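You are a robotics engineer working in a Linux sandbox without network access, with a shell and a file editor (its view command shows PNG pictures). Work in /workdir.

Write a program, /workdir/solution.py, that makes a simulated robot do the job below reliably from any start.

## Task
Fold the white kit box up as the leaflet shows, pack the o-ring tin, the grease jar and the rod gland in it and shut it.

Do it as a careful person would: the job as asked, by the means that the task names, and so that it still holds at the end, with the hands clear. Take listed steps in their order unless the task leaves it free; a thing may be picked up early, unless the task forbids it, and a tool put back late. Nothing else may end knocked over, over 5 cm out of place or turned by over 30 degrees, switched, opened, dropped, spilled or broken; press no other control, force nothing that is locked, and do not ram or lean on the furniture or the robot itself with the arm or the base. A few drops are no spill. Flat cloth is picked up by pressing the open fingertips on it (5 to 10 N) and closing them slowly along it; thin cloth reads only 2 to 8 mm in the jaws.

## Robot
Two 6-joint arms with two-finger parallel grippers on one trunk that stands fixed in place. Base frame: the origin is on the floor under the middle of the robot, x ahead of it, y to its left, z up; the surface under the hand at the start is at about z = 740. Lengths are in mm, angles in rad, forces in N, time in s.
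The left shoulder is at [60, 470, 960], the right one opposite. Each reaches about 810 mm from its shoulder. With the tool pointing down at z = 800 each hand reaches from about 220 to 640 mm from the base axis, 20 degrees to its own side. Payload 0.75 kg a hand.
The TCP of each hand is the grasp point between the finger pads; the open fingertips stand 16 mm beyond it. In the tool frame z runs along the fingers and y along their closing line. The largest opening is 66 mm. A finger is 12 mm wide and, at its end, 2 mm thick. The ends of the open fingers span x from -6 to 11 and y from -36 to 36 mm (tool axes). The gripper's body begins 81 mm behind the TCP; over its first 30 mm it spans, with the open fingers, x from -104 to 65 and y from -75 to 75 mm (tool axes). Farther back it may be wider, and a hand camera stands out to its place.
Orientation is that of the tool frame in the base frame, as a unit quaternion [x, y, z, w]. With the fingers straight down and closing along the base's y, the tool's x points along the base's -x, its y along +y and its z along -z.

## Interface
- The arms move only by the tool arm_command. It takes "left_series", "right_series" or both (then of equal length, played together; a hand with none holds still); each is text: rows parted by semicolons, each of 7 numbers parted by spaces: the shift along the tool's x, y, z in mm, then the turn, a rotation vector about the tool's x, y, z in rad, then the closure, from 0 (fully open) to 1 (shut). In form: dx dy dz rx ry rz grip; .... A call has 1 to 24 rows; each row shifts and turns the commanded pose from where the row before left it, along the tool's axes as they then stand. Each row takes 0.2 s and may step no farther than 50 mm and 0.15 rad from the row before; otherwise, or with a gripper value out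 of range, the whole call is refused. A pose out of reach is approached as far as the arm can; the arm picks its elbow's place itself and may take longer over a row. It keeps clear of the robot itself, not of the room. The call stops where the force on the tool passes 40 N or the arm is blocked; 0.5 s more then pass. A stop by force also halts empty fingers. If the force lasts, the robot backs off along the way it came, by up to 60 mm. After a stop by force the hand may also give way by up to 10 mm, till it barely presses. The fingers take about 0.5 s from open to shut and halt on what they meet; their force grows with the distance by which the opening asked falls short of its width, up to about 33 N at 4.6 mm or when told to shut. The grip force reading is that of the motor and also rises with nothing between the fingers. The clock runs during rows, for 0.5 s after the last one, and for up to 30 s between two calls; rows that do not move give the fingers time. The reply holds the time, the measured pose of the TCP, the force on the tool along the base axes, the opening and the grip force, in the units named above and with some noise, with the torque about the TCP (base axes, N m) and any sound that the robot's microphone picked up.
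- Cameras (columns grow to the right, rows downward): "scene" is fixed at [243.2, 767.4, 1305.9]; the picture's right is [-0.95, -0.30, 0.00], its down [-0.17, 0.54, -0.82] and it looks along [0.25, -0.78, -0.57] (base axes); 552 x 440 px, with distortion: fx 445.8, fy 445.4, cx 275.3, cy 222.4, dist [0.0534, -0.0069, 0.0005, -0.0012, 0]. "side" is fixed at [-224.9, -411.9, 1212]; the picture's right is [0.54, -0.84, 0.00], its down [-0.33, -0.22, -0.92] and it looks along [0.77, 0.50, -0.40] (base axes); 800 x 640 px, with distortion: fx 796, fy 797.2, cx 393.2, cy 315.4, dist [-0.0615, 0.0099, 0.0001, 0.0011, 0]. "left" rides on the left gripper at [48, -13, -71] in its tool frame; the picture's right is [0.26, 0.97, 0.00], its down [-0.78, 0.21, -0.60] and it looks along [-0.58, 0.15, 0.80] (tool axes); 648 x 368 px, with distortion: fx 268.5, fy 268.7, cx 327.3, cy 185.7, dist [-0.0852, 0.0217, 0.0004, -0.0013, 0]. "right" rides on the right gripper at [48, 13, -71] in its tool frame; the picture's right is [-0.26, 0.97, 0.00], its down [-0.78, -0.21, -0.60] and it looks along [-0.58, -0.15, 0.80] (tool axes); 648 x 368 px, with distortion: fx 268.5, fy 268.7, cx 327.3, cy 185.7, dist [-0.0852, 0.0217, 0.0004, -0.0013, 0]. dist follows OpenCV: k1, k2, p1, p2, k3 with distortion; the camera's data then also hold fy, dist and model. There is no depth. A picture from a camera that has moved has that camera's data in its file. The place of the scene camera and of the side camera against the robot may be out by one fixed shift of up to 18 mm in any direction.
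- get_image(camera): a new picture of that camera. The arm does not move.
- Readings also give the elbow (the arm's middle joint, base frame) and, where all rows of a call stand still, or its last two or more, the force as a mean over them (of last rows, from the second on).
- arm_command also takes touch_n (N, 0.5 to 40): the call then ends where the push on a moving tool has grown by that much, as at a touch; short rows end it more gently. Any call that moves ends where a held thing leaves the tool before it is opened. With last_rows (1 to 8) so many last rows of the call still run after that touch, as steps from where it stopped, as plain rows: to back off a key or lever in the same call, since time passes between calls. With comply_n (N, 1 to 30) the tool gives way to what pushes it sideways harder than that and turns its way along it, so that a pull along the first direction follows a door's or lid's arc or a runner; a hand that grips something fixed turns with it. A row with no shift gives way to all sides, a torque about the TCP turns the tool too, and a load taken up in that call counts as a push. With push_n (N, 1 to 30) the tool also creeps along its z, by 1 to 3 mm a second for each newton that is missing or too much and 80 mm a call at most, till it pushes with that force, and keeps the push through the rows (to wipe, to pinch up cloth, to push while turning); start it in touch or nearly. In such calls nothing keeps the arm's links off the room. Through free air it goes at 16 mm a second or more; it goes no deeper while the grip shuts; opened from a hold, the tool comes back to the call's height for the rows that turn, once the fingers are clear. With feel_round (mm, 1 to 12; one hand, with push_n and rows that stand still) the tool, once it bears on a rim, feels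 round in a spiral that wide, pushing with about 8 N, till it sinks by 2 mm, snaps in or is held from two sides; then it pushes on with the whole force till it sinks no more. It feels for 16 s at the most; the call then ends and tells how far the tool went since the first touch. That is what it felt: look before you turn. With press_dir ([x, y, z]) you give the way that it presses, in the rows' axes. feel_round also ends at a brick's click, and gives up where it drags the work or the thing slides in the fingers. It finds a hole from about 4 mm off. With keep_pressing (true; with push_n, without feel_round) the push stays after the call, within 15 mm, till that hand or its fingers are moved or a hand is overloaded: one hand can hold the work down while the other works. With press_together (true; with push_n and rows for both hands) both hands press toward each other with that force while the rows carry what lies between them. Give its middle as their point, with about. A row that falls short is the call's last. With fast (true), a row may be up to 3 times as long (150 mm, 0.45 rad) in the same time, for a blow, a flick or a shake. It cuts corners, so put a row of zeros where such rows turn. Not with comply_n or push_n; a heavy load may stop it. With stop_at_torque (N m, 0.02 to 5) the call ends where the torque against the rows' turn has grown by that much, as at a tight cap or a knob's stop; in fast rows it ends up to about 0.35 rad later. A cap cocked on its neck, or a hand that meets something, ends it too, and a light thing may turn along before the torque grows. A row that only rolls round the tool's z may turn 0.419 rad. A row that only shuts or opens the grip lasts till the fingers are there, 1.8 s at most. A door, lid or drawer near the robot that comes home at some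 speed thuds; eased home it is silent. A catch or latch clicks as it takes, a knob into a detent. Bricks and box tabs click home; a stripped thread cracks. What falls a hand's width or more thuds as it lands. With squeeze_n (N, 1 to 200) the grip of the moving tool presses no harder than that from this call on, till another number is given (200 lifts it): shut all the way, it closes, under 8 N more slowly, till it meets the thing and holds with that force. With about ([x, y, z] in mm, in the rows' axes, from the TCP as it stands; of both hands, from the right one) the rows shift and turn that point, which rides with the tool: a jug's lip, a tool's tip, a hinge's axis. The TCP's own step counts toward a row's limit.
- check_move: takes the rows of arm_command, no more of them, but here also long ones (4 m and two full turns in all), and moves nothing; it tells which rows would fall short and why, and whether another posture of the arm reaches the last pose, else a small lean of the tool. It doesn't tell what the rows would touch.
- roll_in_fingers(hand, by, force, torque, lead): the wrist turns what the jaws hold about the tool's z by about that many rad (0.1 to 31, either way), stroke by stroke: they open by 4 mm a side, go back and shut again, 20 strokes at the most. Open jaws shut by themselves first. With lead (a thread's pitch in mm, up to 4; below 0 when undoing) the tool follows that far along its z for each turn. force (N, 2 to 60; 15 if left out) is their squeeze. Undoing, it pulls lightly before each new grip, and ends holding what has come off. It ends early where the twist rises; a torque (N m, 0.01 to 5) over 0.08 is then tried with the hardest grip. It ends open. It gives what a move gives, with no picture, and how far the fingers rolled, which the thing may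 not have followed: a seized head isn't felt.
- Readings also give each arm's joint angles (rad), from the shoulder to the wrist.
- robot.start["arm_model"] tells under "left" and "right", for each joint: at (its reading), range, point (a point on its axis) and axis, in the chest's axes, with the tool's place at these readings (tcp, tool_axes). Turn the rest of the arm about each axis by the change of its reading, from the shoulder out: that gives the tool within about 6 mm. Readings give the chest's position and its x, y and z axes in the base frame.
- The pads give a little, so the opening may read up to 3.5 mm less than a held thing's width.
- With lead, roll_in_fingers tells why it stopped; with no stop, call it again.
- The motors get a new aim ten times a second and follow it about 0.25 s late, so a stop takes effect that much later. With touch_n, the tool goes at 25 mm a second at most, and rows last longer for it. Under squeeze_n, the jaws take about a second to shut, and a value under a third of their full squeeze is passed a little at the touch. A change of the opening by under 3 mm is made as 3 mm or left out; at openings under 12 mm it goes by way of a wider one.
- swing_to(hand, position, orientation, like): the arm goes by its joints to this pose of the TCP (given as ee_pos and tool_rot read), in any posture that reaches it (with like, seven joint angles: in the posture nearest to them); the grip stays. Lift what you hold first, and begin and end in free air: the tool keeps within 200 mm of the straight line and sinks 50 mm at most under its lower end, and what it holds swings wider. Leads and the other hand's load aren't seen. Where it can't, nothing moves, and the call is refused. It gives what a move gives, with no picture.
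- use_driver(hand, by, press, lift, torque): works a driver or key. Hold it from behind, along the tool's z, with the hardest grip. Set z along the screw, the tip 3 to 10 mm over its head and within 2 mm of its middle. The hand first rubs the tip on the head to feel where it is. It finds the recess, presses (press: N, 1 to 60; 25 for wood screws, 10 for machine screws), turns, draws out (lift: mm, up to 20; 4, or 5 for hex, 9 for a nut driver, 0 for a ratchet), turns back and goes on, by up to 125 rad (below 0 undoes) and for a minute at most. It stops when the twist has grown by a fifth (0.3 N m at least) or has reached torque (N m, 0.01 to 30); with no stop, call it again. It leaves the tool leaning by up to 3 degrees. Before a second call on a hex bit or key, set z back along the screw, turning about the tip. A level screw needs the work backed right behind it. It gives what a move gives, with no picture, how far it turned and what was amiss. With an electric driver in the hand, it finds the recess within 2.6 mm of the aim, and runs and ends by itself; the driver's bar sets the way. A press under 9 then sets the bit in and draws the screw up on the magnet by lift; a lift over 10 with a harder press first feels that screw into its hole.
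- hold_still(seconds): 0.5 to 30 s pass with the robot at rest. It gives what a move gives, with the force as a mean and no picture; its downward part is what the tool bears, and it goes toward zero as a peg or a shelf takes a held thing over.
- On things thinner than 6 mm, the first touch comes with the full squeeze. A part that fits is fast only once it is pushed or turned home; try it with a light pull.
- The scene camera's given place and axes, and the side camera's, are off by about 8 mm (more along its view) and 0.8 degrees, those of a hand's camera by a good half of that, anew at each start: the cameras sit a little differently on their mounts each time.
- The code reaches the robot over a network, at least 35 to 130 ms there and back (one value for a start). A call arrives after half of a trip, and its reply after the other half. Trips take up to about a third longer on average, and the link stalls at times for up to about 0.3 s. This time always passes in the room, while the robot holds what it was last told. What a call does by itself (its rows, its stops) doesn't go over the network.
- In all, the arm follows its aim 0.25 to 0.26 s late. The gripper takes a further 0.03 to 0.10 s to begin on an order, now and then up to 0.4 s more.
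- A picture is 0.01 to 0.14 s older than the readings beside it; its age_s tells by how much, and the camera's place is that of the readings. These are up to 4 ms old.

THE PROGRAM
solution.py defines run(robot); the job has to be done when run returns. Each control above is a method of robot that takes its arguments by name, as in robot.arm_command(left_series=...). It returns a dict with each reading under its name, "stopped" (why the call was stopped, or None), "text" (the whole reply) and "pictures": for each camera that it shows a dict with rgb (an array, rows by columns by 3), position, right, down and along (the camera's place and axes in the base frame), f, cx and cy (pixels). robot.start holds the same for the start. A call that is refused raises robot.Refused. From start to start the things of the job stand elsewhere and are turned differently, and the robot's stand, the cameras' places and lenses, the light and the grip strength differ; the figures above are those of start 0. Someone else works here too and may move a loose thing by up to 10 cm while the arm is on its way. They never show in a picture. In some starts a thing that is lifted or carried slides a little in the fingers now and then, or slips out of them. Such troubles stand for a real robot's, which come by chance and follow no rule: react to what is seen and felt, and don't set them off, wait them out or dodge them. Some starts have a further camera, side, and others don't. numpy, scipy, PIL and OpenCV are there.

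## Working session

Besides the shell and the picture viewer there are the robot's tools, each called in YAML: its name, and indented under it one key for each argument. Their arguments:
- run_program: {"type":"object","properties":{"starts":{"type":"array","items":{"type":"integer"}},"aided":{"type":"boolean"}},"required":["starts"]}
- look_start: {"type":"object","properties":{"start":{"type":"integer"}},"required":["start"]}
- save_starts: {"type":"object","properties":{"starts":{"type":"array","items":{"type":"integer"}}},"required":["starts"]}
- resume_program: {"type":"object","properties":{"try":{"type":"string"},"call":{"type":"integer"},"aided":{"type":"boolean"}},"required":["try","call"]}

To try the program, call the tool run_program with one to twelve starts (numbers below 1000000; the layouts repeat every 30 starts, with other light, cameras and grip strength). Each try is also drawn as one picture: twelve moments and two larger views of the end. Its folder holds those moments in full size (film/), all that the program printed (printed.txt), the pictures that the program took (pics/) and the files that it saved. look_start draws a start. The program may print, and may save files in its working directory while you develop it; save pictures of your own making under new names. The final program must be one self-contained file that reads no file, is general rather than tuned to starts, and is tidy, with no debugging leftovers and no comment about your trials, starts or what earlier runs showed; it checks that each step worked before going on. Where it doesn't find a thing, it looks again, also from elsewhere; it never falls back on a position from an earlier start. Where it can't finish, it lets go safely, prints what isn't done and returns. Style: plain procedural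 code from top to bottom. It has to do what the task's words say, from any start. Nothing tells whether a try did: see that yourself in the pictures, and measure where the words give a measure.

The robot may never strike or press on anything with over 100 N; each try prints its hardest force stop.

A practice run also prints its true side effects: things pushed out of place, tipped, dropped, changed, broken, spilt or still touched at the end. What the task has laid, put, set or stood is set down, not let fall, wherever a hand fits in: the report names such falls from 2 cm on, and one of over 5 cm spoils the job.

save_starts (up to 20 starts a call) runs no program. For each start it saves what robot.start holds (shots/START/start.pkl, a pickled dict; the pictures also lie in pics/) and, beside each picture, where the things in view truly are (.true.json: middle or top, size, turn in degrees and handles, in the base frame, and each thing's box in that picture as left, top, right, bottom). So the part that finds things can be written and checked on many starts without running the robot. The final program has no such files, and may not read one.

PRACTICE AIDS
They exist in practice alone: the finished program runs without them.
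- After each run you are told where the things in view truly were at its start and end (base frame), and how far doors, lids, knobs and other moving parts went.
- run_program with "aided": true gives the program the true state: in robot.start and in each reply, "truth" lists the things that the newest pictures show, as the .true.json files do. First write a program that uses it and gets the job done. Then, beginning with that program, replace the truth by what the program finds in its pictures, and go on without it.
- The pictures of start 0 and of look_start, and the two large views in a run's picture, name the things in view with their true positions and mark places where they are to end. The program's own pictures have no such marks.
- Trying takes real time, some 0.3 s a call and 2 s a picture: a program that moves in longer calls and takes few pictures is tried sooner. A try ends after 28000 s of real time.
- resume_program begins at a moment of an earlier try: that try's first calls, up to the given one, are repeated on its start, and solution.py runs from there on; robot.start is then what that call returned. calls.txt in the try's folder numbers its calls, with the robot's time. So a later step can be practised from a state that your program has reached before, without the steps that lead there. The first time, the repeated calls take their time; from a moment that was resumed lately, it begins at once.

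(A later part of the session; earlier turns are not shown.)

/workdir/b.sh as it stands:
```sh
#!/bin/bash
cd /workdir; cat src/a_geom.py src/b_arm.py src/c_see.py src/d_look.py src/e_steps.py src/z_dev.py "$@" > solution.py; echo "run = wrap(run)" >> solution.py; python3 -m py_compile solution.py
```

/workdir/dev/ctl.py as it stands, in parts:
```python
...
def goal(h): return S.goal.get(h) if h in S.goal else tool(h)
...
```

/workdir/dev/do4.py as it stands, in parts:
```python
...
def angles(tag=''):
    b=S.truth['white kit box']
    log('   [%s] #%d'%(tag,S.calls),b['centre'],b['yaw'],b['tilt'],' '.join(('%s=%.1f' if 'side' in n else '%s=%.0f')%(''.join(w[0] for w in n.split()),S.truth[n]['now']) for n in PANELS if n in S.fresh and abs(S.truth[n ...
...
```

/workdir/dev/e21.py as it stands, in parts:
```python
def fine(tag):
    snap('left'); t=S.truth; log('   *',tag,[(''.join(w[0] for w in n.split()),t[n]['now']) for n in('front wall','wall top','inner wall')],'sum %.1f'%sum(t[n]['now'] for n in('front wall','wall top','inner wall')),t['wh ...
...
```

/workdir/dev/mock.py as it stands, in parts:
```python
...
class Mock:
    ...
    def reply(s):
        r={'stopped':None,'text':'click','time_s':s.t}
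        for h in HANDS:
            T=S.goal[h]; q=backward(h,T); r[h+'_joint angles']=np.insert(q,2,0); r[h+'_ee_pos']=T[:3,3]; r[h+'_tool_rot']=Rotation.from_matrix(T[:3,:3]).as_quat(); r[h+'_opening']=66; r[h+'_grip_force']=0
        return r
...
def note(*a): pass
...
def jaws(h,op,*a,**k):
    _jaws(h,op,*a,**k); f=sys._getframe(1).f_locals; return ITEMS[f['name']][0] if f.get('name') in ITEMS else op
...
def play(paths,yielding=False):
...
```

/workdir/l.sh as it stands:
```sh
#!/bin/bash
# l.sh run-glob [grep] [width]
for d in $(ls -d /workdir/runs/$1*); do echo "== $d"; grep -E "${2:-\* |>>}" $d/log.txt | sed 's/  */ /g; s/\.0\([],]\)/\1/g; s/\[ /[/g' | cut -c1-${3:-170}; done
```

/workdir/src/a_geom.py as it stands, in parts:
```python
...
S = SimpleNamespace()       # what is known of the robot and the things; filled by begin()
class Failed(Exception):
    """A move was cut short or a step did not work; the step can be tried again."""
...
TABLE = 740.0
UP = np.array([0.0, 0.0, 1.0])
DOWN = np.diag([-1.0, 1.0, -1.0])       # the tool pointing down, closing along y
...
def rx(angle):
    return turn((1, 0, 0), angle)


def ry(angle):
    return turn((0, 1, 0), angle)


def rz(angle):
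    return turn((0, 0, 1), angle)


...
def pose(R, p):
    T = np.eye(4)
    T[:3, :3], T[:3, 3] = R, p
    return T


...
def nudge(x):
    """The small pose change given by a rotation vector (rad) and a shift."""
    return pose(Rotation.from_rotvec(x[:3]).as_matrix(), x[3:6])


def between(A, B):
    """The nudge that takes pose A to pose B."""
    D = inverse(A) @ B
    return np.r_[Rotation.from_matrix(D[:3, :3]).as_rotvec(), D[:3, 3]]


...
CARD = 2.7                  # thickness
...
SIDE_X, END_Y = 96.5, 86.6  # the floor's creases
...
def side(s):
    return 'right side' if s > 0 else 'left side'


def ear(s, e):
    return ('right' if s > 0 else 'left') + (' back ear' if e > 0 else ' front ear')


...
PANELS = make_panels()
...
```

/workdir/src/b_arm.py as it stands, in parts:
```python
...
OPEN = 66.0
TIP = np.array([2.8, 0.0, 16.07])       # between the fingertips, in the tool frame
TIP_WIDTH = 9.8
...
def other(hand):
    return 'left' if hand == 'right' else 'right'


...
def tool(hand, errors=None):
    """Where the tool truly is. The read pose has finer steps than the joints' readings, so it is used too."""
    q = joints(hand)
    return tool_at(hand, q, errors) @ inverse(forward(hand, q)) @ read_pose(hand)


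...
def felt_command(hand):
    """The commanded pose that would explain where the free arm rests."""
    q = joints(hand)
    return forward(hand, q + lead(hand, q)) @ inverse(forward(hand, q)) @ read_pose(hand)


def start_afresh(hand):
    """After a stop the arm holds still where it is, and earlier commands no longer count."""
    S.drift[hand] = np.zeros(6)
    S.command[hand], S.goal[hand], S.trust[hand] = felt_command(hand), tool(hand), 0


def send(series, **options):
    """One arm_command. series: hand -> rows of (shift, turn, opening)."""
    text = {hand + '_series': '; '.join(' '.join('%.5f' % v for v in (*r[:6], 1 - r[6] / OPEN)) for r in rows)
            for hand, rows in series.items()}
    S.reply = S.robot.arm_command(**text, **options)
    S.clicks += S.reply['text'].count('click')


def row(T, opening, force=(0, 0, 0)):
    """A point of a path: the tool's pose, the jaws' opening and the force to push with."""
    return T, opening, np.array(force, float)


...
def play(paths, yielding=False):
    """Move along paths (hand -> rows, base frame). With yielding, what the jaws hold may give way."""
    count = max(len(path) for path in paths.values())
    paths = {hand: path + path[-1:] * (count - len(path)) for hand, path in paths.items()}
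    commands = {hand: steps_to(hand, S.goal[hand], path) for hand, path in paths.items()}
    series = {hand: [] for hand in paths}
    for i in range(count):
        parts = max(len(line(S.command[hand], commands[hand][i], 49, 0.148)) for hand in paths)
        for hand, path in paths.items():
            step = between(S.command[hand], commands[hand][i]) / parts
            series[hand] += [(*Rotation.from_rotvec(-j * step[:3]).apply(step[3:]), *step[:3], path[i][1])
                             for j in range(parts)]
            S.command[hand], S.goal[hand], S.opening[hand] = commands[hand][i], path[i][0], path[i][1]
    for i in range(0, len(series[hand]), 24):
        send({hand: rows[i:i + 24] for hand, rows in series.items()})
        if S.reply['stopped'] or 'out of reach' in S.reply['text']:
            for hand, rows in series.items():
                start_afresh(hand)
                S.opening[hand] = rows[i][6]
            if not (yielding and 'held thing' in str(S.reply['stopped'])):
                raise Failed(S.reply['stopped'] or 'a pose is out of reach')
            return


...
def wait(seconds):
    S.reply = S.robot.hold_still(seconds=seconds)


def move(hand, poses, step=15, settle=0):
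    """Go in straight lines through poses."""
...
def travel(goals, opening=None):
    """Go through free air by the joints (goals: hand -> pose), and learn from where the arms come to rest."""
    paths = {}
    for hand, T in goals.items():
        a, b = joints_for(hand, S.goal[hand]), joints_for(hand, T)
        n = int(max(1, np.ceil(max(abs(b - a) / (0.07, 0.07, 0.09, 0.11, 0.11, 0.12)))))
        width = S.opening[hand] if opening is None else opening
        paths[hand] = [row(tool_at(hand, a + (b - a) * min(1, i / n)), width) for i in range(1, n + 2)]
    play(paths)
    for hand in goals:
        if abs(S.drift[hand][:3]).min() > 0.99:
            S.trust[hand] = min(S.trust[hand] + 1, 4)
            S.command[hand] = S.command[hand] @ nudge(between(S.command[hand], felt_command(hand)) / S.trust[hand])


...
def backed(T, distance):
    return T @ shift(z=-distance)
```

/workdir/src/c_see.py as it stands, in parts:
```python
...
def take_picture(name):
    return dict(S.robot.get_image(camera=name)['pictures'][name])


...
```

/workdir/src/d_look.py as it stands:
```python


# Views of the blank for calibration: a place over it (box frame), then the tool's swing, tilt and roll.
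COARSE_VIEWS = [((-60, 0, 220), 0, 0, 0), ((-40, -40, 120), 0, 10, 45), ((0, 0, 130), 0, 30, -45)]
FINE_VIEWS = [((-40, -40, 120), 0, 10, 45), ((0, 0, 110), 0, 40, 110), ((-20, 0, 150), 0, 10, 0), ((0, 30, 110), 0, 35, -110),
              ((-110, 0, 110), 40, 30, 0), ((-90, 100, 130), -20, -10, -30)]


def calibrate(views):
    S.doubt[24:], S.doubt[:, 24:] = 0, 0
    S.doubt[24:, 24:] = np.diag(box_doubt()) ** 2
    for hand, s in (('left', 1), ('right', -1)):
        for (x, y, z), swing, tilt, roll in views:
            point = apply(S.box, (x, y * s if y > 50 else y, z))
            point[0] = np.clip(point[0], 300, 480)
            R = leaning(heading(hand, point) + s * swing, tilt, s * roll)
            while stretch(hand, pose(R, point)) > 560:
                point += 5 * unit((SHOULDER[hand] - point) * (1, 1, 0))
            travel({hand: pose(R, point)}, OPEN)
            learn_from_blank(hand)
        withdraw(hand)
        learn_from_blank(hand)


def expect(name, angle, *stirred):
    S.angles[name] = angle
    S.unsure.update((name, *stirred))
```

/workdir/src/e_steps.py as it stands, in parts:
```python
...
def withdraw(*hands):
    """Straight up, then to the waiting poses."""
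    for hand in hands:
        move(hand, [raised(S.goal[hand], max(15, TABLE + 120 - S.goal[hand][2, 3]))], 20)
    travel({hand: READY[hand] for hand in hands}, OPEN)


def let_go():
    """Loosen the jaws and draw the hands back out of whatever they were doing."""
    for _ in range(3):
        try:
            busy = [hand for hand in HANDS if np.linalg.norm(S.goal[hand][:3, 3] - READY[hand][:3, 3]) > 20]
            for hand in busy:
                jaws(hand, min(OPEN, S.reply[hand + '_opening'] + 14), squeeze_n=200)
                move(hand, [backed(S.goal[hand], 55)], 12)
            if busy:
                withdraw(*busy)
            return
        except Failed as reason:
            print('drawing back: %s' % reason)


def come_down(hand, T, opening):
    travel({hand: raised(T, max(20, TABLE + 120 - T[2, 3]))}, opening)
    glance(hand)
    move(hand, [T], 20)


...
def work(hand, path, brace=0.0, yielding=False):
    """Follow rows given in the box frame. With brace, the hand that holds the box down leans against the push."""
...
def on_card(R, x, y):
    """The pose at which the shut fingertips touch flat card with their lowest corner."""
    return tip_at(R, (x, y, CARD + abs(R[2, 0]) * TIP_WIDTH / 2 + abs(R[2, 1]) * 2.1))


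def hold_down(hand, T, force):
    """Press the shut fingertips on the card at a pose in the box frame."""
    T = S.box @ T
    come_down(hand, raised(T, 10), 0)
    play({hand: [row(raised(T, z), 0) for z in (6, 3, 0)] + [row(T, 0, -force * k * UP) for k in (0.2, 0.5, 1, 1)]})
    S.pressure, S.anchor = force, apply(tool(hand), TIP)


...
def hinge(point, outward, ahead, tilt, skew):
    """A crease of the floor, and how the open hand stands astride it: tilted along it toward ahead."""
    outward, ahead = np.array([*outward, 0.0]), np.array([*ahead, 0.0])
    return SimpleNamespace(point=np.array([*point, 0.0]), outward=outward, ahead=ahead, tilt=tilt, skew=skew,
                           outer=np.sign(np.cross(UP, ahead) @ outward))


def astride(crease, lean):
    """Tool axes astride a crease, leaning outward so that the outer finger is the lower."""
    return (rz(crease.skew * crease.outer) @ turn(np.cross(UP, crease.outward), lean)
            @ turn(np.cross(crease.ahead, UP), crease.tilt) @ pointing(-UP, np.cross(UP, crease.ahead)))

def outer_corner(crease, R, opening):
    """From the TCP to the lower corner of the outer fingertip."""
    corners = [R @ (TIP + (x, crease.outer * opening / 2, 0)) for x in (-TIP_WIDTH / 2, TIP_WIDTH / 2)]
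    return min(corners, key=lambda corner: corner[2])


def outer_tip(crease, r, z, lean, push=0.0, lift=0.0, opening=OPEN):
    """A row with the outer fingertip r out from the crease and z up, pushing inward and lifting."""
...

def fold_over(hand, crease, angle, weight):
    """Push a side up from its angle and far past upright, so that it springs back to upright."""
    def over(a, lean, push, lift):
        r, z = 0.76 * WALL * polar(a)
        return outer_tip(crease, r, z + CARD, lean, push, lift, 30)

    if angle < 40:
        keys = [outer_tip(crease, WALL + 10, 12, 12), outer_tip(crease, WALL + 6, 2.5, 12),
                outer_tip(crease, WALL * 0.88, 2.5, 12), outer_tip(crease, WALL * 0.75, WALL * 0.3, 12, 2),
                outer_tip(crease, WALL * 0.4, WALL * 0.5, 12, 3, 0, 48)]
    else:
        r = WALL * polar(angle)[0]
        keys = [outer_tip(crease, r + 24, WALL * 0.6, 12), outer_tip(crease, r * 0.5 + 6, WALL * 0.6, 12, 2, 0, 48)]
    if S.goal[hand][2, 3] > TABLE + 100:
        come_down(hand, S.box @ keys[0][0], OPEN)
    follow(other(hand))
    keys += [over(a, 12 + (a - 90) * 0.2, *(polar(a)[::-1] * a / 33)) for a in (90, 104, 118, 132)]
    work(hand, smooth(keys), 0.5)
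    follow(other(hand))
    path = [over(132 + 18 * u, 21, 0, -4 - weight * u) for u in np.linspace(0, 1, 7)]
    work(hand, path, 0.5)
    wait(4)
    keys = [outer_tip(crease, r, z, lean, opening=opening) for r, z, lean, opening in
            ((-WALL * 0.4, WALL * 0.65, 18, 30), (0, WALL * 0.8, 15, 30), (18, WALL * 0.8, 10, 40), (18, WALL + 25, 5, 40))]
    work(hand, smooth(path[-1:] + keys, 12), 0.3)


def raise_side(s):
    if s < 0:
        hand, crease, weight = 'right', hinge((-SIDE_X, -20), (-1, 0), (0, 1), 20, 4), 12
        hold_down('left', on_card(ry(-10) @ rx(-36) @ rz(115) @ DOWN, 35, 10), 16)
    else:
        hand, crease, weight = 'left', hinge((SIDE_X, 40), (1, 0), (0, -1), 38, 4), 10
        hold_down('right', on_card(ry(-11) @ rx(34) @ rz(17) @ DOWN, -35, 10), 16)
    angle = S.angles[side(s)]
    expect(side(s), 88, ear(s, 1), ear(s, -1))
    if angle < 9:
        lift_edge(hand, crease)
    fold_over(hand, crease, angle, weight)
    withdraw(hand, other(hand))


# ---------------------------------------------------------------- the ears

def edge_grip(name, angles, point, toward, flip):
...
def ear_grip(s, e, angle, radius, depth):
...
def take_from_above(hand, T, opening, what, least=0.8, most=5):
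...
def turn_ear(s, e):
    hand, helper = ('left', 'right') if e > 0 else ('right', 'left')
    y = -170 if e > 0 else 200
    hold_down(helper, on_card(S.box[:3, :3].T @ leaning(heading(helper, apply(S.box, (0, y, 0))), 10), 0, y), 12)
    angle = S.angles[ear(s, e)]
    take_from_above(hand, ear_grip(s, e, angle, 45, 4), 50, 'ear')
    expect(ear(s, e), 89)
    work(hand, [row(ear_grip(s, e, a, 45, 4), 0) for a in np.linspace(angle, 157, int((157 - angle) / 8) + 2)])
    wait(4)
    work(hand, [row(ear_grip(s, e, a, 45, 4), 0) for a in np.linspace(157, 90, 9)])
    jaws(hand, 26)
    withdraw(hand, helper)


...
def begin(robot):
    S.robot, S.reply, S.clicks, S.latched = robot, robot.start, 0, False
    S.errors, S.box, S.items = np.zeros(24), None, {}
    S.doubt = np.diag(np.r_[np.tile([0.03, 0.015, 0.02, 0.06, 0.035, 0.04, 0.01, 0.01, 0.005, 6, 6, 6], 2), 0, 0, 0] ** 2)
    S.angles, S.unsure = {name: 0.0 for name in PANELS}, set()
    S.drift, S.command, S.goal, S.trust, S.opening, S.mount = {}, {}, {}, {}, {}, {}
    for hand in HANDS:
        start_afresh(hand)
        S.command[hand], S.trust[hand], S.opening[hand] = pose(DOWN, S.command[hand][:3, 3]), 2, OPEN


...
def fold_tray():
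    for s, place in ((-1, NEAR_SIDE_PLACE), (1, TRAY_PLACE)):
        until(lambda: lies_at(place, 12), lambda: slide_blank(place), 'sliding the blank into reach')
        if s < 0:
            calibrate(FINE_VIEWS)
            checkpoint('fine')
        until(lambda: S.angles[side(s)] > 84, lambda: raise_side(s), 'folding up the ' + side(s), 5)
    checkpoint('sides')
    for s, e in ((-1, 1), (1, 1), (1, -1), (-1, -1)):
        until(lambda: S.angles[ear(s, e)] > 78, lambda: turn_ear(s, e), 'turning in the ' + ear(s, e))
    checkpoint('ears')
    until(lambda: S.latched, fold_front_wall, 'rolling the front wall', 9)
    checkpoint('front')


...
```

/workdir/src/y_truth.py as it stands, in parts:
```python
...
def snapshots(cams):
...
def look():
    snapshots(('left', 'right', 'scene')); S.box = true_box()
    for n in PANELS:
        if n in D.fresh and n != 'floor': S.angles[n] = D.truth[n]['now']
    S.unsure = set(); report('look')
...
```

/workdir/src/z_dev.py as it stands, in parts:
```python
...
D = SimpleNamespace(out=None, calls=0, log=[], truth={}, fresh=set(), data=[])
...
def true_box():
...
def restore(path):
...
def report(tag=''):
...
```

```bash
cd /workdir; ./l.sh 050 '\* (pinch|lifted|truth)|>>|run/trial' 130 | sed 's/ o(548.*//' | grep -v 'trial/move'
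```

```text
== /workdir/runs/050_start3
#139 run/trial r t=215 at [-121.4 -24.2 19.7] err [-0.4 -3.6 0.2] F [0.1, -0.8, 28.4] op 65.6 d 496
#140 * pinch 16 8 1.5 60.8 9.5
#141 run/trial r t=223 at [-116.9 -24. 24. ] err [-0. -3.7 0.1] F [-11.7, -16.5, 24.7] op 60.2 d 515
#141 * lifted 60.2 8.2
#142 * truth top [438, 47, 741] 2.0 0 ls=10
#143 run/trial r t=225 at [-120. -21.4 20.6] err [-0.5 -0.9 1. ] F [10.5, 15.9, -6.9] op 53.4 d 497
#146 * truth after [443, 48, 742] 2.0 0
#148 run/trial r t=230 at [-118.2 -20.7 19.9] err [2.8 -0.1 0.3] F [1.6, 3.1, 23.5] op 65.9 d 500
#149 * pinch 16 12 1.5 65.3 9.7
#150 run/trial r t=238 at [-116.1 -21.5 24.3] err [0.7 -1.2 0.4] F [-5.6, -5.8, 19.1] op 64.6 d 519
#150 * lifted 64.6 9.8
#151 * truth top [442, 48, 741] 2.0 0 ls=10
#152 run/trial r t=240 at [-119.1 -20.6 22. ] err [0.4 -0.1 2.4] F [10.4, 17.4, -5.6] op 54.1 d 501
#155 * truth after [441, 48, 742] 2.0 0
#157 run/trial r t=246 at [-120.4 -22.5 19.8] err [0.6 -1.9 0.3] F [-2.6, -6.7, 19.2] op 65.9 d 499
#158 * pinch 12 8 1.5 63.4 8.4
#159 run/trial r t=253 at [-116.9 -21.9 24.1] err [-0.1 -1.6 0.3] F [-10.5, -15.4, 20.2] op 63.0 d 518
#159 * lifted 63.0 7.3
#160 * truth top [440, 48, 741] 2.0 0 ls=10
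#161 run/trial r t=255 at [-120.3 -21. 20.3] err [-0.8 -0.5 0.7] F [10.7, 16.8, -7.2] op 54.1 d 500
#164 * truth after [445, 50, 741] 2.0 0
#166 run/trial r t=261 at [-120.8 -21.3 19.7] err [0.2 -0.7 0.1] F [1.6, 4.3, 24] op 65.9 d 503
#167 * pinch 16 5 1.5 62.4 6.8
#168 run/trial r t=269 at [-116.9 -21.7 24. ] err [-0.1 -1.4 0.2] F [-9.2, -9.9, 20.6] op 62.1 d 522
#168 * lifted 62.1 5.9
#169 * truth top [445, 49, 741] 2.0 0 ls=9
#170 run/trial r t=271 at [-118.5 -20.2 20.5] err [1. 0.3 0.9] F [2.8, 5.4, -7.4] op 53.1 d 504
#173 * truth after [452, 51, 741] 2.0 0
#175 run/trial r t=277 at [-118.4 -21.1 19.9] err [2.3 -0.5 -0.2] F [6.5, 12.7, 23.6] op 65.6 d 510
#176 * pinch 16 8 0.5 65.0 7.3
#177 run/trial r t=285 at [-113.7 -22.6 24.3] err [2.8 -2.3 -0.1] F [-3.4, -5.1, 18.9] op 55.0 d 529
#177 * lifted 55.0 1.4
#178 * truth top [449, 50, 741] 2.0 0
#179 run/trial r t=286 at [-119.3 -22. 21.5] err [-0.1 -1.6 1.3] F [13.2, 17.8, -7.7] op 54.7 d 511
#182 * truth after [447, 49, 741] 2.0 0
#184 run/trial r t=292 at [-122.3 -22.7 19.5] err [-1. -2.1 0.5] F [8.8, 11.7, 29.3] op 65.9 d 501
#185 * pinch 16 8 2.5 64.6 5.9
#186 run/trial r t=300 at [-116.4 -22.4 23.5] err [0.8 -2.1 0.1] F [-8, -11.9, 22] op 54.4 d 520
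#186 * lifted 54.4 0.2
#187 * truth top [446, 49, 741] 2.0 0
#188 run/trial r t=302 at [-120.3 -19.9 22.5] err [-0.6 0.6 3.5] F [11.3, 14.3, -4.2] op 54.7 d 502
#191 * truth after [443, 49, 742] 2.0 0
#193 run/trial r t=307 at [-122.2 -22.8 20.1] err [-1.2 -2.2 0.5] F [-8.3, -14.6, 16.6] op 65.3 d 501
#194 * pinch 8 8 1.5 60.5 8.3
#195 run/trial r t=315 at [-118. -22.3 24.2] err [-1.2 -2. 0.3] F [-10.3, -15.3, 15.7] op 60.2 d 520
#195 * lifted 60.2 7.2
#196 * truth top [443, 49, 741] 1.0 0 ls=10
#197 run/trial r t=317 at [-119.9 -21.1 20.3] err [-0.4 -0.6 0.7] F [11.2, 17.8, -7] op 54.4 d 502
#200 * truth after [448, 51, 741] 2.0 0
#202 run/trial r t=322 at [-119.6 -19.4 19.7] err [1.4 1.2 0.1] F [8.4, 14.5, 20] op 65.9 d 505
#203 * pinch 16 8 1.5 64.6 4.6
#204 >> ['right hand out of reach, approached as far as the arm can: row 12 (row 12: joint 2 at its end (1 is at the shoulder); sh
#204 run/trial r t=332 at [-102.9 -20.9 33.1] err [0. 0. 0.] F [-13.1, -13.7, 22.4] op 53.1 d 584
```

```bash
cd /workdir; cat > dev/x1.py <<'EOF'
def inner_corner(crease, R, opening):
    corners = [R @ (TIP + (x, -crease.outer * opening / 2, 0)) for x in (-TIP_WIDTH / 2, TIP_WIDTH / 2)]
    return min(corners, key=lambda corner: corner[2])
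def trial(hand, crease, top, press, squeeze, lean0, dr):
    def L(angle, z, down, opening):
        R = astride(crease, lean0 - angle)
        return row(pose(R, crease.point + (dr - 4.5) * crease.outward + (CARD + z) * UP - inner_corner(crease, R, 58)), opening, -down * UP)
    move(hand, [S.box @ L(0, 12, 0, OPEN)[0]], 15)
    work(hand, [L(0, z, down, OPEN) for z, down in ((7, 0), (3, 0), (0, 0), (0, 2), (0, 4))])
    w0 = jaws(hand, 58, 2)
    work(hand, [L(0, 0, press * k, 58) for k in (0.6, 1, 1)])
    w = jaws(hand, 50, 3, squeeze_n=squeeze)
    g = S.reply[hand + '_grip_force']
    work(hand, [L(a, 0, press, 50) for a in np.linspace(1, top, int(top / 3) + 1)])
    w1 = S.reply[hand + '_opening']
    take_picture('scene'); note('* trial', hand, press, squeeze, 'lean', lean0, 'dr', dr, 'w', w0, w, g, w1, S.reply[hand + '_grip_force'], 'angles', [D.truth[n]['now'] for n in PANELS if 'side' in n or 'ear' in n][:4], D.truth[side(1)]['centre'])
    jaws(hand, w1 + 3, 1, squeeze_n=200)
    work(hand, [L(top, z, down, w1 + 3) for z, down in ((0, press / 2), (0, 0), (5, 0), (12, 0))])
    jaws(hand, OPEN, 1)
    take_picture('scene'); S.box = true_box(); report('after')
def run(robot):
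    S.robot, S.reply = robot, robot.start; restore('/workdir/runs/049_start3/fine.pkl'); D.cams = ['scene']
    crease = hinge((-SIDE_X, -50), (-1, 0), (0, 1), 24, 4)
    come_down('right', S.box @ outer_tip(crease, 62, 30, 0)[0], OPEN)
    for lean0, dr in ((1.5, 0), (1.5, 3), (1.5, -3), (0.7, 0), (2.3, 0), (3, 0), (0.7, 3), (2.3, 3), (0.7, -3), (2.3, -3), (0, 0), (4, 0)):
        trial('right', crease, 8, 12, 8, lean0, dr)
    trial('right', crease, 30, 12, 8, 1.5, 0)
EOF
./b.sh src/y_truth.py dev/x1.py
```

```text
(no output)
```

resume_program:
  try: "049_start3"
  call: 134
  aided: true

```text
start 3: the program ran to its end; ended at 419 s after 146 calls; force stops 0; side effects: none; picture: runs/051_start3/film.png
truly, at the start (base frame, mm): white kit box middle [405.0, 93.0, 741.0], turned 8.0 degrees; o-ring tin middle [538.0, -180.0, 751.0], turned -177.0 degrees; white kit box inside top [405.0, 94.0, 743.0], turned 8.0 degrees; grease jar middle [359.0, -160.0, 752.0], turned 95.0 degrees; rod gland middle [637.0, -136.0, 751.0], turned 161.0 degrees; white kit box inner wall middle [431.0, -78.0, 741.0], turned to -0.0 degrees (shut 90.0, open 0.0); white kit box left side middle [284.0, 74.0, 741.0], turned to 0.0 degrees (shut 90.0, open 0.0); white kit box wall top middle [426.0, -49.0, 741.0], turned to -0.0 degrees (shut 90.0, open 0.0); white kit box left front ear middle [300.0, -37.0, 741.0], turned to -0.0 degrees (shut 90.0, open 0.0); white kit box front wall middle [422.0, -19.0, 741.0], turned to -0.0 degrees (shut 90.0, open 0.0); white kit box left back ear middle [267.0, 186.0, 741.0], turned to 0.0 degrees (shut 90.0, open 0.0); white kit box back wall middle [389.0, 205.0, 741.0], turned to -0.0 degrees (shut 90.0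, open 0.0); white kit box right front ear middle [544.0, -1.0, 741.0], turned to -0.0 degrees (shut 90.0, open 0.0); white kit box left lid wing middle [261.0, 298.0, 741.0], turned to 0.0 degrees (shut 90.0, open 0.0); white kit box right side middle [527.0, 111.0, 741.0], turned to 0.0 degrees (shut 90.0, open 0.0); white kit box lid middle [373.0, 311.0, 741.0], turned to 0.0 degrees (shut 90.0, open 0.0)
truly, at the end (base frame, mm): white kit box middle [443.0, 61.0, 741.0], turned -1.0 degrees; o-ring tin middle [548.0, -263.0, 751.0], turned 175.0 degrees; white kit box inside top [443.0, 63.0, 743.0], turned -1.0 degrees; grease jar middle [370.0, -264.0, 752.0], turned 82.0 degrees; rod gland middle [458.0, -281.0, 751.0], turned -162.0 degrees; white kit box left side middle [320.0, 62.0, 742.0], turned to 0.3 degrees (shut 90.0, open 0.0); white kit box left front ear middle [319.0, -50.0, 742.0], turned to 0.1 degrees (shut 90.0, open 0.0); white kit box front wall middle [442.0, -52.0, 742.0], turned to 0.0 degrees (shut 90.0, open 0.0); white kit box wall top middle [442.0, -82.0, 742.0], turned to -0.1 degrees (shut 90.0, open 0.0); white kit box inner wall middle [441.0, -111.0, 742.0], turned to 0.0 degrees (shut 90.0, open 0.0); white kit box left back ear middle [321.0, 175.0, 742.0], turned to 0.3 degrees (shut 90.0, open 0.0); white kit box back wall middle [444.0, 174.0, 742.0], turned to 0.0 degrees (shut 90.0, open 0.0); white kit box right side middle [566.0, 60.0, 742.0], turned to 0.0 degrees (shut 90.0, open 0.0); white kit box right front ear middle [565.0, -53.0, 742.0], turned to 0.0 degrees (shut 90.0, open 0.0); white kit box left lid wing middle [333.0, 287.0, 742.0], turned to 0.4 degrees (shut 90.0, open 0.0); white kit box right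 back ear middle [567.0, 172.0, 742.0], turned to 0.2 degrees (shut 90.0, open 0.0)
truly, parts that move: white kit box inner wall turns from 90 (shut) to 0 (open) degrees: -0 at the start, -0 to 0.1 on the way, 0 at the end; white kit box left side turns from 90 (shut) to 0 (open) degrees: 0 at the start, 0 to 9.1 on the way, 0.3 at the end; white kit box wall top turns from 90 (shut) to 0 (open) degrees: -0 at the start, -0.1 to -0 on the way, -0.1 at the end; white kit box left front ear turns from 90 (shut) to 0 (open) degrees: -0 at the start, -0 to 0.1 on the way, 0.1 at the end; white kit box front wall turns from 90 (shut) to 0 (open) degrees: -0 at the start, -0 to 0.6 on the way, 0 at the end; white kit box left back ear turns from 90 (shut) to 0 (open) degrees: 0 at the start, 0 to 0.3 on the way, 0.3 at the end; white kit box back wall turns from 90 (shut) to 0 (open) degrees: -0 at the start, -0 to 0.1 on the way, 0 at the end; white kit box right front ear turns from 90 (shut) to 0 (open) degrees: -0 at the start, -0 to -0 on the way, 0 at the end
```

```bash
cd /workdir; ./l.sh 051 '\* (trial|truth)|>>|crash' 160 | sed 's/ o(548.*//' | grep -v 'trial/move'
```

```text
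== /workdir/runs/051_start3
#144 * trial right 12 8 lean 1.5 dr 0 w 59.5 59.5 5.3 58.9 9.3 angles [0, 0, 0, 8.4] [562, 51, 742]
#148 * truth after [439, 48, 741] 2.0 0
#155 * trial right 12 8 lean 1.5 dr 3 w 58.2 56.0 8.7 55.0 6.6 angles [0, 0, 0, 8.4] [561, 51, 742]
#159 * truth after [439, 49, 741] 1.0 0
#166 * trial right 12 8 lean 1.5 dr -3 w 59.2 58.9 9.3 58.6 8.5 angles [0, 0.1, 0, 9.1] [564, 54, 742]
#170 * truth after [442, 52, 742] 1.0 0
#177 * trial right 12 8 lean 0.7 dr 0 w 59.5 59.2 8.8 50.9 1.5 angles [0, 0.1, 0, 0.3] [564, 54, 742]
#181 * truth after [441, 52, 741] 1.0 0
#188 * trial right 12 8 lean 2.3 dr 0 w 58.9 57.3 4.8 56.6 7.7 angles [0, 0.1, 0, 8.3] [564, 54, 742]
#192 * truth after [441, 52, 741] 1.0 0
#199 * trial right 12 8 lean 3 dr 0 w 58.6 55.7 4.7 55.0 8.7 angles [0, 0.1, -0, 8.2] [562, 54, 742]
#203 * truth after [441, 54, 741] 1.0 0
#210 * trial right 12 8 lean 0.7 dr 3 w 58.2 58.2 8.9 49.9 0.8 angles [0, 0.1, -0, 0.4] [562, 55, 742]
#214 * truth after [439, 54, 741] 0.0 0
#221 * trial right 12 8 lean 2.3 dr 3 w 57.9 54.1 7.0 53.8 5.7 angles [0, 0.1, -0, 8.5] [560, 53, 742]
#225 * truth after [438, 55, 741] 0.0 0
#232 * trial right 12 8 lean 0.7 dr -3 w 59.5 59.5 9.4 50.9 0.6 angles [0, 0.1, -0, 0.5] [563, 56, 742]
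#236 * truth after [440, 57, 741] 0.0 0
#243 * trial right 12 8 lean 2.3 dr -3 w 58.9 57.3 5.8 57.0 10.0 angles [0, 0.1, 0, 9] [565, 58, 742]
#247 * truth after [443, 59, 741] 0.0 0
#254 * trial right 12 8 lean 0 dr 0 w 58.9 58.6 9.3 50.2 0.7 angles [0, 0.1, 0, 0.1] [565, 58, 742]
#258 * truth after [441, 59, 741] 0.0 0
#265 * trial right 12 8 lean 4 dr 0 w 58.6 51.5 2.2 49.9 0.0 angles [0, 0.1, 0, 0] [565, 58, 742]
#269 * truth after [445, 62, 741] 0.0 0
#276 * trial right 12 8 lean 1.5 dr 0 w 58.9 58.6 8.6 49.3 0.3 angles [0, 0.2, 0, 0.3] [566, 60, 742]
#280 * truth after [443, 61, 741] -1.0 0
```

```bash
cd /workdir; grep -n -B8 -A16 -m1 "stopped\|force on" runs/049_start0/log.txt | cut -d- -f2- | sed 's/  */ /g; s/\.0\([],]\)/\1/g; s/\[ /[/g' | cut -c1-230
```

```text
#211 raise_side/withdraw/travel r t=372 at [-66.4 -232.7 266.6] err [0.7 -0.3 1.6] F [8, 10.1, 2.5] op 65.9 d 394
#214 * truth look [340, 23, 742] 2.0 0 rs=90 rbe=-35 rfe=-40 ls=86 lbe=-21 lfe=-21 o(486,-245,751|0) g(586,-260,752|0) r(350,-260,751|0)
#214 * saved sides
#215 hold_down/come_down/travel r t=374 at [1.4 -170.1 120. ] err [1.4 -0.1 -0. ] F [-8.8, -9.1, 1.7] op 0.0 d 408
#217 hold_down/come_down/move r t=376 at [0.7 -172.2 29.5] err [0.7 -2.2 -0.3] F [2.7, 2.7, 4.9] op 0.0 d 396
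#218 turn_ear/hold_down r t=378 at [-0.1 -173.2 20.3] err [-0.1 -3.2 0.4] F [2.3, 1.8, 21.7] op 0.0 d 396
#218 take_from_above/come_down/travel l t=378 at [-2.1 297.3 308.2] err [-2.5 0.1 -1.8] F [7.9, -5.2, 2.5] op 65.5 d 418
#218 * print turning in the left back ear: a pose is out of reach; trying again
207:#219 >> ['stopped in row 1 (right hand): the force on the tool passed its limit at 40 N (the readings are from after the stop); the commanded pose is now the measured one']
#220 let_go/move r t=380 at [1.6 -171. 95.8] err [8.2 6. 21.8] F [9.9, 9.5, -6] op 14.1 d 390
#221 let_go/withdraw/move r t=381 at [0.3 -171.9 142.8] err [6.9 5.1 22.8] F [-0.4, -1.9, -7.9] op 14.1 d 399
#222 let_go/withdraw/travel r t=384 at [-65.2 -233.3 283. ] err [0.9 -2.5 18. ] F [6.5, 8, 0.9] op 65.9 d 394
#225 * truth look [340, 23, 742] 2.0 0 rs=94 rbe=-35 rfe=-40 ls=86 lbe=-21 lfe=-21 o(486,-245,751|0) g(586,-260,752|0) r(350,-260,751|0)
#226 hold_down/come_down/travel r t=386 at [6.8 -165.7 143.8] err [6.8 4.4 23.8] F [-8.2, -9.8, 1.7] op 0.0 d 408
#228 hold_down/come_down/move r t=388 at [10.5 -161.8 53.1] err [10.5 8.2 23.2] F [2.6, 3.4, 5.1] op 0.0 d 396
#229 turn_ear/hold_down r t=390 at [3. -169.8 27.5] err [3.1 0.2 7.7] F [2.7, 3.8, 5.1] op 0.0 d 396
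#229 take_from_above/come_down/travel l t=390 at [-2.2 297.7 308.9] err [-2.6 0.5 -1.1] F [-1.4, 0.4, -1.7] op 65.5 d 418
#229 * print turning in the left back ear: a pose is out of reach; trying again
#231 let_go/move r t=392 at [1.4 -171.7 95.6] err [7.9 5.2 21.6] F [10, 9.5, -7.3] op 14.1 d 390
#232 let_go/withdraw/move r t=394 at [0.3 -172.5 143.2] err [6.9 4.5 23.2] F [-1, -1.7, -8.3] op 14.1 d 399
#233 let_go/withdraw/travel r t=396 at [-65.3 -232.9 283.9] err [0.8 -2.1 18.9] F [8.5, 8.9, 2.3] op 65.9 d 394
#236 * truth look [340, 23, 742] 2.0 0 rs=94 rbe=-35 rfe=-40 ls=86 lbe=-21 lfe=-21 o(486,-245,751|0) g(586,-260,752|0) r(350,-260,751|0)
#237 hold_down/come_down/travel r t=398 at [6.5 -165.3 143.4] err [6.5 4.7 23.4] F [-9.1, -9, 1.4] op 0.0 d 408
#239 hold_down/come_down/move r t=400 at [9.5 -162.8 51.8] err [9.6 7.2 22. ] F [0.8, 1.4, 5.6] op 0.0 d 396
#240 turn_ear/hold_down r t=402 at [4.1 -168.9 26.2] err [4.1 1.1 6.4] F [0.5, 0.1, 3.6] op 0.0 d 396
```

```bash
cd /workdir; ./l.sh '049_start6' 'raise_side/fold_over|\* truth look' 150 | sed 's/ o(.*//' | sed -n 4,28p; grep -i "side turns" runs/049_start6/*.txt | head -3
```

```text
#68 * truth look [455, 185, 741] 11.0 0
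#83 * truth look [442, 53, 742] 1.0 0
#98 * truth look [438, 44, 741] 0.0 0
#143 raise_side/fold_over r t=231 at [-63.1 -18.3 54.2] err [-1.2 -0.6 -0.3] F [-2.8, 1.1, 7.8] op 30.4 d 495
#143 raise_side/fold_over l t=231 at [33.7 21.3 17.2] err [0.1 2. 0.3] F [7.7, -2.9, 15.5] op 0.0 d 479
#144 raise_side/fold_over r t=233 at [-62.8 -18.6 42.3] err [-8.7 -0.8 -2.5] F [-13.6, -16.8, 25.8] op 29.9 d 499
#144 raise_side/fold_over l t=233 at [33.6 20.8 17.1] err [0.4 2.2 0.2] F [7.2, -5.8, 15.5] op 0.0 d 479
#146 raise_side/fold_over r t=240 at [-96.1 -16.9 97.5] err [0.2 0.1 0.1] F [-1.2, 0.3, -8.8] op 40.3 d 511
#146 raise_side/fold_over l t=240 at [33.3 20.7 17.1] err [0.1 2.1 0.2] F [4.4, -4, 16.1] op 0.0 d 479
#153 * truth look [435, 48, 741] 0.0 0 ls=86 lbe=-16 lfe=-16
#168 * truth look [358, 31, 742] 0.0 0 ls=85 lbe=-16 lfe=-16
#183 * truth look [346, 29, 742] -1.0 0 ls=85 lbe=-16 lfe=-16
#195 raise_side/fold_over l t=322 at [60. 44.3 51.4] err [-1.3 1. -2.8] F [4.3, -2.5, 6.1] op 31.0 d 478
#195 raise_side/fold_over r t=322 at [-35.1 1.2 18.9] err [-5. -1.8 -0.5] F [-1.7, 0.9, 14.1] op 0.0 d 448
#196 raise_side/fold_over l t=324 at [57.5 45. 45.6] err [3.9 1.7 1.1] F [12.4, -7.5, 20.7] op 29.9 d 473
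#196 raise_side/fold_over r t=324 at [-34.8 1.7 18.9] err [-4.9 -1.9 -0.5] F [0.4, 4.8, 13.5] op 0.0 d 448
#198 raise_side/fold_over l t=331 at [96.7 43.8 97.1] err [0.8 1.2 0. ] F [15.3, -9.6, -6.7] op 40.3 d 476
#198 raise_side/fold_over r t=331 at [-35.1 1.6 18.9] err [-5.2 -2. -0.5] F [0.5, 3, 13.8] op 0.0 d 448
#204 * truth look [340, 27, 742] 2.0 0 rfe=-35 ls=85 lbe=-16 lfe=-16
#216 raise_side/fold_over l t=365 at [55.7 44.7 49.2] err [-5.6 1.5 -4.9] F [4.8, -2.9, 4.2] op 30.2 d 468
#216 raise_side/fold_over r t=365 at [-34.4 1.9 19.1] err [-0.5 -3.1 -0.3] F [0.2, 1.2, 11.9] op 0.0 d 443
#217 raise_side/fold_over l t=367 at [53. 45.9 39. ] err [-0.6 2.6 -5.5] F [14, -8.3, 17.2] op 29.3 d 464
#217 raise_side/fold_over r t=367 at [-34.3 2.1 19.1] err [-0.5 -3.2 -0.3] F [4, 6.3, 10.9] op 0.0 d 443
#219 raise_side/fold_over l t=374 at [96.7 42.8 97.5] err [0.8 0.2 0.4] F [15.1, -9.4, -6.3] op 40.6 d 466
#219 raise_side/fold_over r t=374 at [-34.5 1.8 19. ] err [-0.7 -3.5 -0.4] F [4.1, 7, 14.1] op 0.0 d 443
```

```bash
cd /workdir; python3 - <<'EOF'
import re
p='src/b_arm.py'; s=open(p).read()
s=s.replace('''    S.clicks += S.reply['text'].count('click')
''','''    S.clicks += S.reply['text'].count('click')
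    if S.reply['stopped'] or 'out of reach' in S.reply['text']:
        for hand, rows in series.items():
            start_afresh(hand)
            S.opening[hand] = rows[0][6]
        raise Failed(S.reply['stopped'] or 'a pose is out of reach')
''')
s=s.replace('''    for i in range(0, len(series[hand]), 24):
        send({hand: rows[i:i + 24] for hand, rows in series.items()})
        if S.reply['stopped'] or 'out of reach' in S.reply['text']:
            for hand, rows in series.items():
                start_afresh(hand)
                S.opening[hand] = rows[i][6]
            if not (yielding and 'held thing' in str(S.reply['stopped'])):
                raise Failed(S.reply['stopped'] or 'a pose is out of reach')
            return
''','''    try:
        for i in range(0, len(series[hand]), 24):
            send({hand: rows[i:i + 24] for hand, rows in series.items()})
    except Failed as reason:
        if not (yielding and 'held thing' in str(reason)):
            raise
''')
s=s.replace('''        if abs(S.drift[hand][:3]).min() > 0.99:
            S.trust[hand] = min(S.trust[hand] + 1, 4)
            S.command[hand] = S.command[hand] @ nudge(between(S.command[hand], felt_command(hand)) / S.trust[hand])
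''','''        if abs(S.drift[hand][1:3]).min() > 0.99:
            off = between(S.command[hand], felt_command(hand))
            S.trust[hand] = min(S.trust[hand] + 1, 4) if np.linalg.norm(off[3:]) < 10 else 1
            S.command[hand] = S.command[hand] @ nudge(off / S.trust[hand])
''')
open(p,'w').write(s)

p='src/e_steps.py'; s=open(p).read()
s=s.replace('''            for hand in busy:
                jaws(hand, min(OPEN, S.reply[hand + '_opening'] + 14), squeeze_n=200)
                move(hand, [backed(S.goal[hand], 55)], 12)
''','''            for hand in busy:
                play({hand: [row(tool(hand), S.opening[hand])]}, yielding=True)
                if S.reply[hand + '_opening'] > 0.5:
                    jaws(hand, min(OPEN, S.reply[hand + '_opening'] + 14), squeeze_n=200)
                move(hand, [backed(S.goal[hand], 55)], 12)
''')
a=s.index('def outer_corner('); b=s.index('def fold_over(')
s=s[:a]+'''def finger_corner(crease, R, offset):
    """From the TCP to the lower corner of the fingertip that stands at an offset outward."""
    corners = [R @ (TIP + (x, crease.outer * offset, 0)) for x in (-TIP_WIDTH / 2, TIP_WIDTH / 2)]
    return min(corners, key=lambda corner: corner[2])


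def outer_tip(crease, r, z, lean, push=0.0, lift=0.0, opening=OPEN):
    """A row with the outer fingertip r out from the crease and z up, pushing inward and lifting."""
    R = astride(crease, lean)
    T = pose(R, crease.point + r * crease.outward + z * UP - finger_corner(crease, R, opening / 2))
    return row(T, opening, lift * UP - push * crease.outward)


def lever_up(hand, crease, name):
    """One fingertip presses on the floor beside the crease while the other bears on the side's cut edge.
    Turning the hand then bends the crease, so that the side stays a little off the table."""
    def levering(angle, z, down, opening):
        R = astride(crease, S.lean - angle)
        T = pose(R, crease.point - 4.5 * crease.outward + (CARD + z) * UP - finger_corner(crease, R, -29))
        return row(T, opening, -down * UP)

    come_down(hand, S.box @ levering(0, 12, 0, OPEN)[0], OPEN)
    work(hand, [levering(0, z, down, OPEN) for z, down in ((7, 0), (3, 0), (0, 0), (0, 2), (0, 4))])
    jaws(hand, 58, 2)
    work(hand, [levering(0, 0, down, 58) for down in (7, 12, 12)])
    if jaws(hand, 50, squeeze_n=8) < 52.5:
        S.lean = max(S.lean - 0.6, 1.3)
        raise Failed('the fingertip slid over the card')
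    expect(name, 12)
    work(hand, [levering(a, 0, 12, 50) for a in np.linspace(1, 30, 11)])
    wait(2)
    width = S.reply[hand + '_opening']
    note('* lever', hand, S.lean, width, S.reply[hand + '_grip_force'])
    jaws(hand, width + 3, 1, squeeze_n=200)
    work(hand, [levering(30, z, down, width + 3) for z, down in ((0, 6), (0, 0), (5, 0), (12, 0))])
    withdraw(hand)
    if width < 52:
        S.lean = S.lean + 0.5 if S.lean < 3.4 else 2.2
        expect(name, 0)


'''+s[b:]
s=s.replace("def fold_over(hand, crease, angle, weight):","def fold_over(hand, crease, angle, weight, shove):")
s=s.replace('''    if S.goal[hand][2, 3] > TABLE + 100:
        come_down(hand, S.box @ keys[0][0], OPEN)
''','''    come_down(hand, S.box @ keys[0][0], OPEN)
''')
s=s.replace("over(132 + 18 * u, 21, 0, -4 - weight * u)","over(132 + 18 * u, 21, shove, -4 - weight * u)")
a=s.index('def raise_side('); b=s.index('# ---------------------------------------------------------------- the ears')
s=s[:a]+'''def raise_side(s):
    hand, angle = 'right' if s < 0 else 'left', S.angles[side(s)]
    if angle < 7:
        lever_up(hand, hinge((s * SIDE_X, s * 50), (s, 0), (0, -s), 24, 4), side(s))
        return
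    if s < 0:
        crease, weight, shove = hinge((-SIDE_X, -20), (-1, 0), (0, 1), 20, 4), 12, 2.5
        hold_down('left', on_card(ry(-10) @ rx(-36) @ rz(115) @ DOWN, 35, 10), 16)
    else:
        crease, weight, shove = hinge((SIDE_X, 40), (1, 0), (0, -1), 38, 4), 10, 0
        hold_down('right', on_card(ry(-11) @ rx(34) @ rz(17) @ DOWN, -35, 10), 16)
    expect(side(s), 88, ear(s, 1), ear(s, -1))
    fold_over(hand, crease, angle, weight, shove)
    withdraw(hand, other(hand))


'''+s[b:]
s=s.replace("    angle = S.angles[ear(s, e)]\n","    angle = max(S.angles[ear(s, e)], -8)\n")
s=s.replace("take_from_above(hand, ear_grip(s, e, angle, 45, 4), 50, 'ear')","take_from_above(hand, ear_grip(s, e, angle, 45, 4), 58, 'ear')")
s=s.replace("S.angles[side(s)] > 84, lambda: raise_side(s), 'folding up the ' + side(s), 5)","S.angles[side(s)] > 82, lambda: raise_side(s), 'folding up the ' + side(s), 9)")
s=s.replace("S.robot, S.reply, S.clicks, S.latched = robot, robot.start, 0, False","S.robot, S.reply, S.clicks, S.latched, S.lean = robot, robot.start, 0, False, 2.5")
open(p,'w').write(s)
p='src/y_truth.py'; s=open(p).read()
s=s.replace("    snapshots(('left', 'right', 'scene')); S.box = true_box()\n    for n in PANELS:","    D.fresh = set(); snapshots(('left', 'right', 'scene')); S.box = true_box()\n    for n in PANELS:")
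open(p,'w').write(s)
EOF
./b.sh src/y_truth.py; cat dev/mock.py
```

```text
import sys,pickle,json,glob,traceback
from scipy.spatial import cKDTree, ConvexHull
for f in sorted(glob.glob('/workdir/src/[a-e]_*.py')): exec(open(f).read())
np.set_printoptions(precision=0,suppress=True,linewidth=200)
BODY=[((-32,32),(-75,75),(-92,-81)),((-108,-55),(-25,25),(-138,-92)),((-60,-25),(-18,18),(-135,-110)),((28,65),(-22,22),(-92,-66)),((-28,28),(-32,32),(-225,-92))]
def corners(b): return np.array([[x,y,z] for x in b[0] for y in b[1] for z in b[2]],float)
def fingerhull(s): return np.array([(x,s*yy,z) for x,yy,z in[(-2.1,0,16),(7.7,0,16),(7.7,2,16),(-2.1,2,16),(-27,6,-50),(23,6,-50),(23,28,-50),(-27,28,-50),(-22,5,-81),(20,5,-81),(20,28,-81),(-22,28,-81)]])
def surf(V,st):
    out=[]
    for t in ConvexHull(V).simplices:
        a,b,c=V[t]; n=int(max(np.linalg.norm(a-b),np.linalg.norm(a-c),np.linalg.norm(c-b))/st)+1
        out+=[a+(b-a)*i/n+(c-a)*j/n for i in range(n+1) for j in range(n+1-i)]
    P=np.array(out); return P[np.unique(np.round(P/st),axis=0,return_index=True)[1]]
BP=np.vstack([surf(corners(b),14) for b in BODY]); FP={s:surf(fingerhull(s),10) for s in(1,-1)}
def handpts(T,op): return apply(T,np.vstack([BP]+[FP[s]+[0,s*op/2,0] for s in(1,-1)]))
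GR={}
for n,(_,_,_,P) in PANELS.items():
    G=np.stack(np.meshgrid(np.arange(P[:,0].min(),P[:,0].max()+.1,6),np.arange(P[:,1].min(),P[:,1].max()+.1,6)),-1).reshape(-1,2)
    G=G[[cv2.pointPolygonTest(P.astype(np.float32),tuple(map(float,g)),False)>=0 for g in G]]; GR[n]=np.c_[G,np.full(len(G),1.35)]
def boxpts(): return np.vstack([apply(S.box@panel_pose(n,S.angles),G) for n,G in GR.items()])
def plate(P): return np.linalg.norm(np.maximum(np.c_[P[:,0]-180,np.maximum(P[:,2]-833,783-P[:,2])],0),axis=1).min()
def leaflet(P): return ((630+(P[:,2]-740)*0.36-P[:,0])*0.94).min()
class Mock:
    t=0
    def reply(s):
        r={'stopped':None,'text':'click','time_s':s.t}
        for h in HANDS:
            T=S.goal[h]; q=backward(h,T); r[h+'_joint angles']=np.insert(q,2,0); r[h+'_ee_pos']=T[:3,3]; r[h+'_tool_rot']=Rotation.from_matrix(T[:3,:3]).as_quat(); r[h+'_opening']=66; r[h+'_grip_force']=0
        return r
    def arm_command(s,**k):
        for a,v in k.items():
            if a.endswith('series'):
                R=np.array([[float(x) for x in r.split()] for r in v.split(';')]); assert len(R)<=24 and np.linalg.norm(R[:,:3],axis=1).max()<=50 and np.linalg.norm(R[:,3:6],axis=1).max()<=.15 and R[:,6].min()>=0 and R[:,6].max()<=1,R; n=len(R)
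        s.t+=.2*n+.6; return s.reply()
    def hold_still(s,seconds): s.t+=seconds; return s.reply()
def note(*a): pass
def checkpoint(n): pass
def look(): pass
def glance(h): pass
def find_items(): pass
def find_item_below(n): pass
def learn_from_blank(h): pass
def box_doubt(): return [1,1,1]
def bare_table(name, point): return float(point[1] > -290 and point[0] > 330 and point[0] < 575)
def pinch(*a): jaws(a[0],0)
_jaws=jaws
def jaws(h,op,*a,**k):
    _jaws(h,op,*a,**k); f=sys._getframe(1).f_locals; return ITEMS[f['name']][0] if f.get('name') in ITEMS else op
def survey():
    travel(READY); calibrate(COARSE_VIEWS)
_play=play; STAT={}
def play(paths,yielding=False):
    who=[f.name for f in traceback.extract_stack()[:-1] if f.name not in('work','until','<lambda>','run','<module>')]; tr=who[-1]=='travel'; who='/'.join(who[1:] or who)
    KB=cKDTree(boxpts()) if tr else None
    for h,p in paths.items():
        o=other(h); po=paths.get(o,[row(S.goal[o],S.opening[o])]); m={}; Q=np.degrees([backward(h,S.goal[h])]+[backward(h,T) for T,_,_ in p])
        m['d']=580-max(stretch(h,T) for T,_,_ in p); m['q5']=min(Q[:,4].min()-12,124-Q[:,4].max()); m['q46']=170-abs(Q[:,[3,5]]).max(); m['jump']=20-abs(np.diff(Q,axis=0)).max(); m['q2']=min(68-Q[:,1].max(),Q[:,1].min()+100)
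        for i in list(range(0,len(p),2))+[len(p)-1]:
            P=handpts(*p[i][:2]); up=lambda k,v:m.__setitem__(k,min(m.get(k,1e9),v))
            up('plate',plate(P)-15); up('leaf',leaflet(P)-15); up('hand',cKDTree(handpts(*po[min(i,len(po)-1)][:2])).query(P[::2],distance_upper_bound=80)[0].min()-25)
            if tr: up('box',KB.query(P,distance_upper_bound=60)[0].min()-15)
            if not any(w in who for w in('pick_up','put_down')):
                for n,c in S.items.items():
                    if not in_box(n): up('item',np.hypot(np.maximum(np.linalg.norm(P[:,:2]-c[:2],axis=1)-ITEMS[n][0]/2,0),np.maximum(P[:,2]-764,0)).min()-8)
        for k,v in m.items():
            if v<0: STAT.setdefault((who,h[0],k),{})[CUR]=min(v,STAT.get((who,h[0],k),{}).get(CUR,0))
    _play(paths,yielding)
_park=park
def park(n):
    a=S.items[n].copy(); t=best_grip(n); _park(n); print('   park',n,a[:2],S.items[n][:2],np.round(t))
_begin=begin
def begin(r):
    _begin(r); S.box=on_table(*TR['white kit box']['centre'][:2],TR['white kit box']['yaw']); S.items={n:np.array([*TR[n]['centre'][:2],740.]) for n in ITEMS}
for CUR in [int(a) for a in sys.argv[1:]] or range(30):
    TR={t['name']:t for f in glob.glob(f'/workdir/shots/{CUR}/pics/*.true.json') for t in json.load(open(f))['things']}
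    r=Mock(); r.start=pickle.load(open(f'/workdir/shots/{CUR}/start.pkl','rb'))
    if any(n not in TR for n in ITEMS): print(CUR,'missing'); continue
    print(CUR); run(r); print('   t',r.t)
for k,v in STAT.items(): print(*k,{a:round(b) for a,b in v.items()} if len(v)<8 else (len(v),round(min(v.values()))))
```

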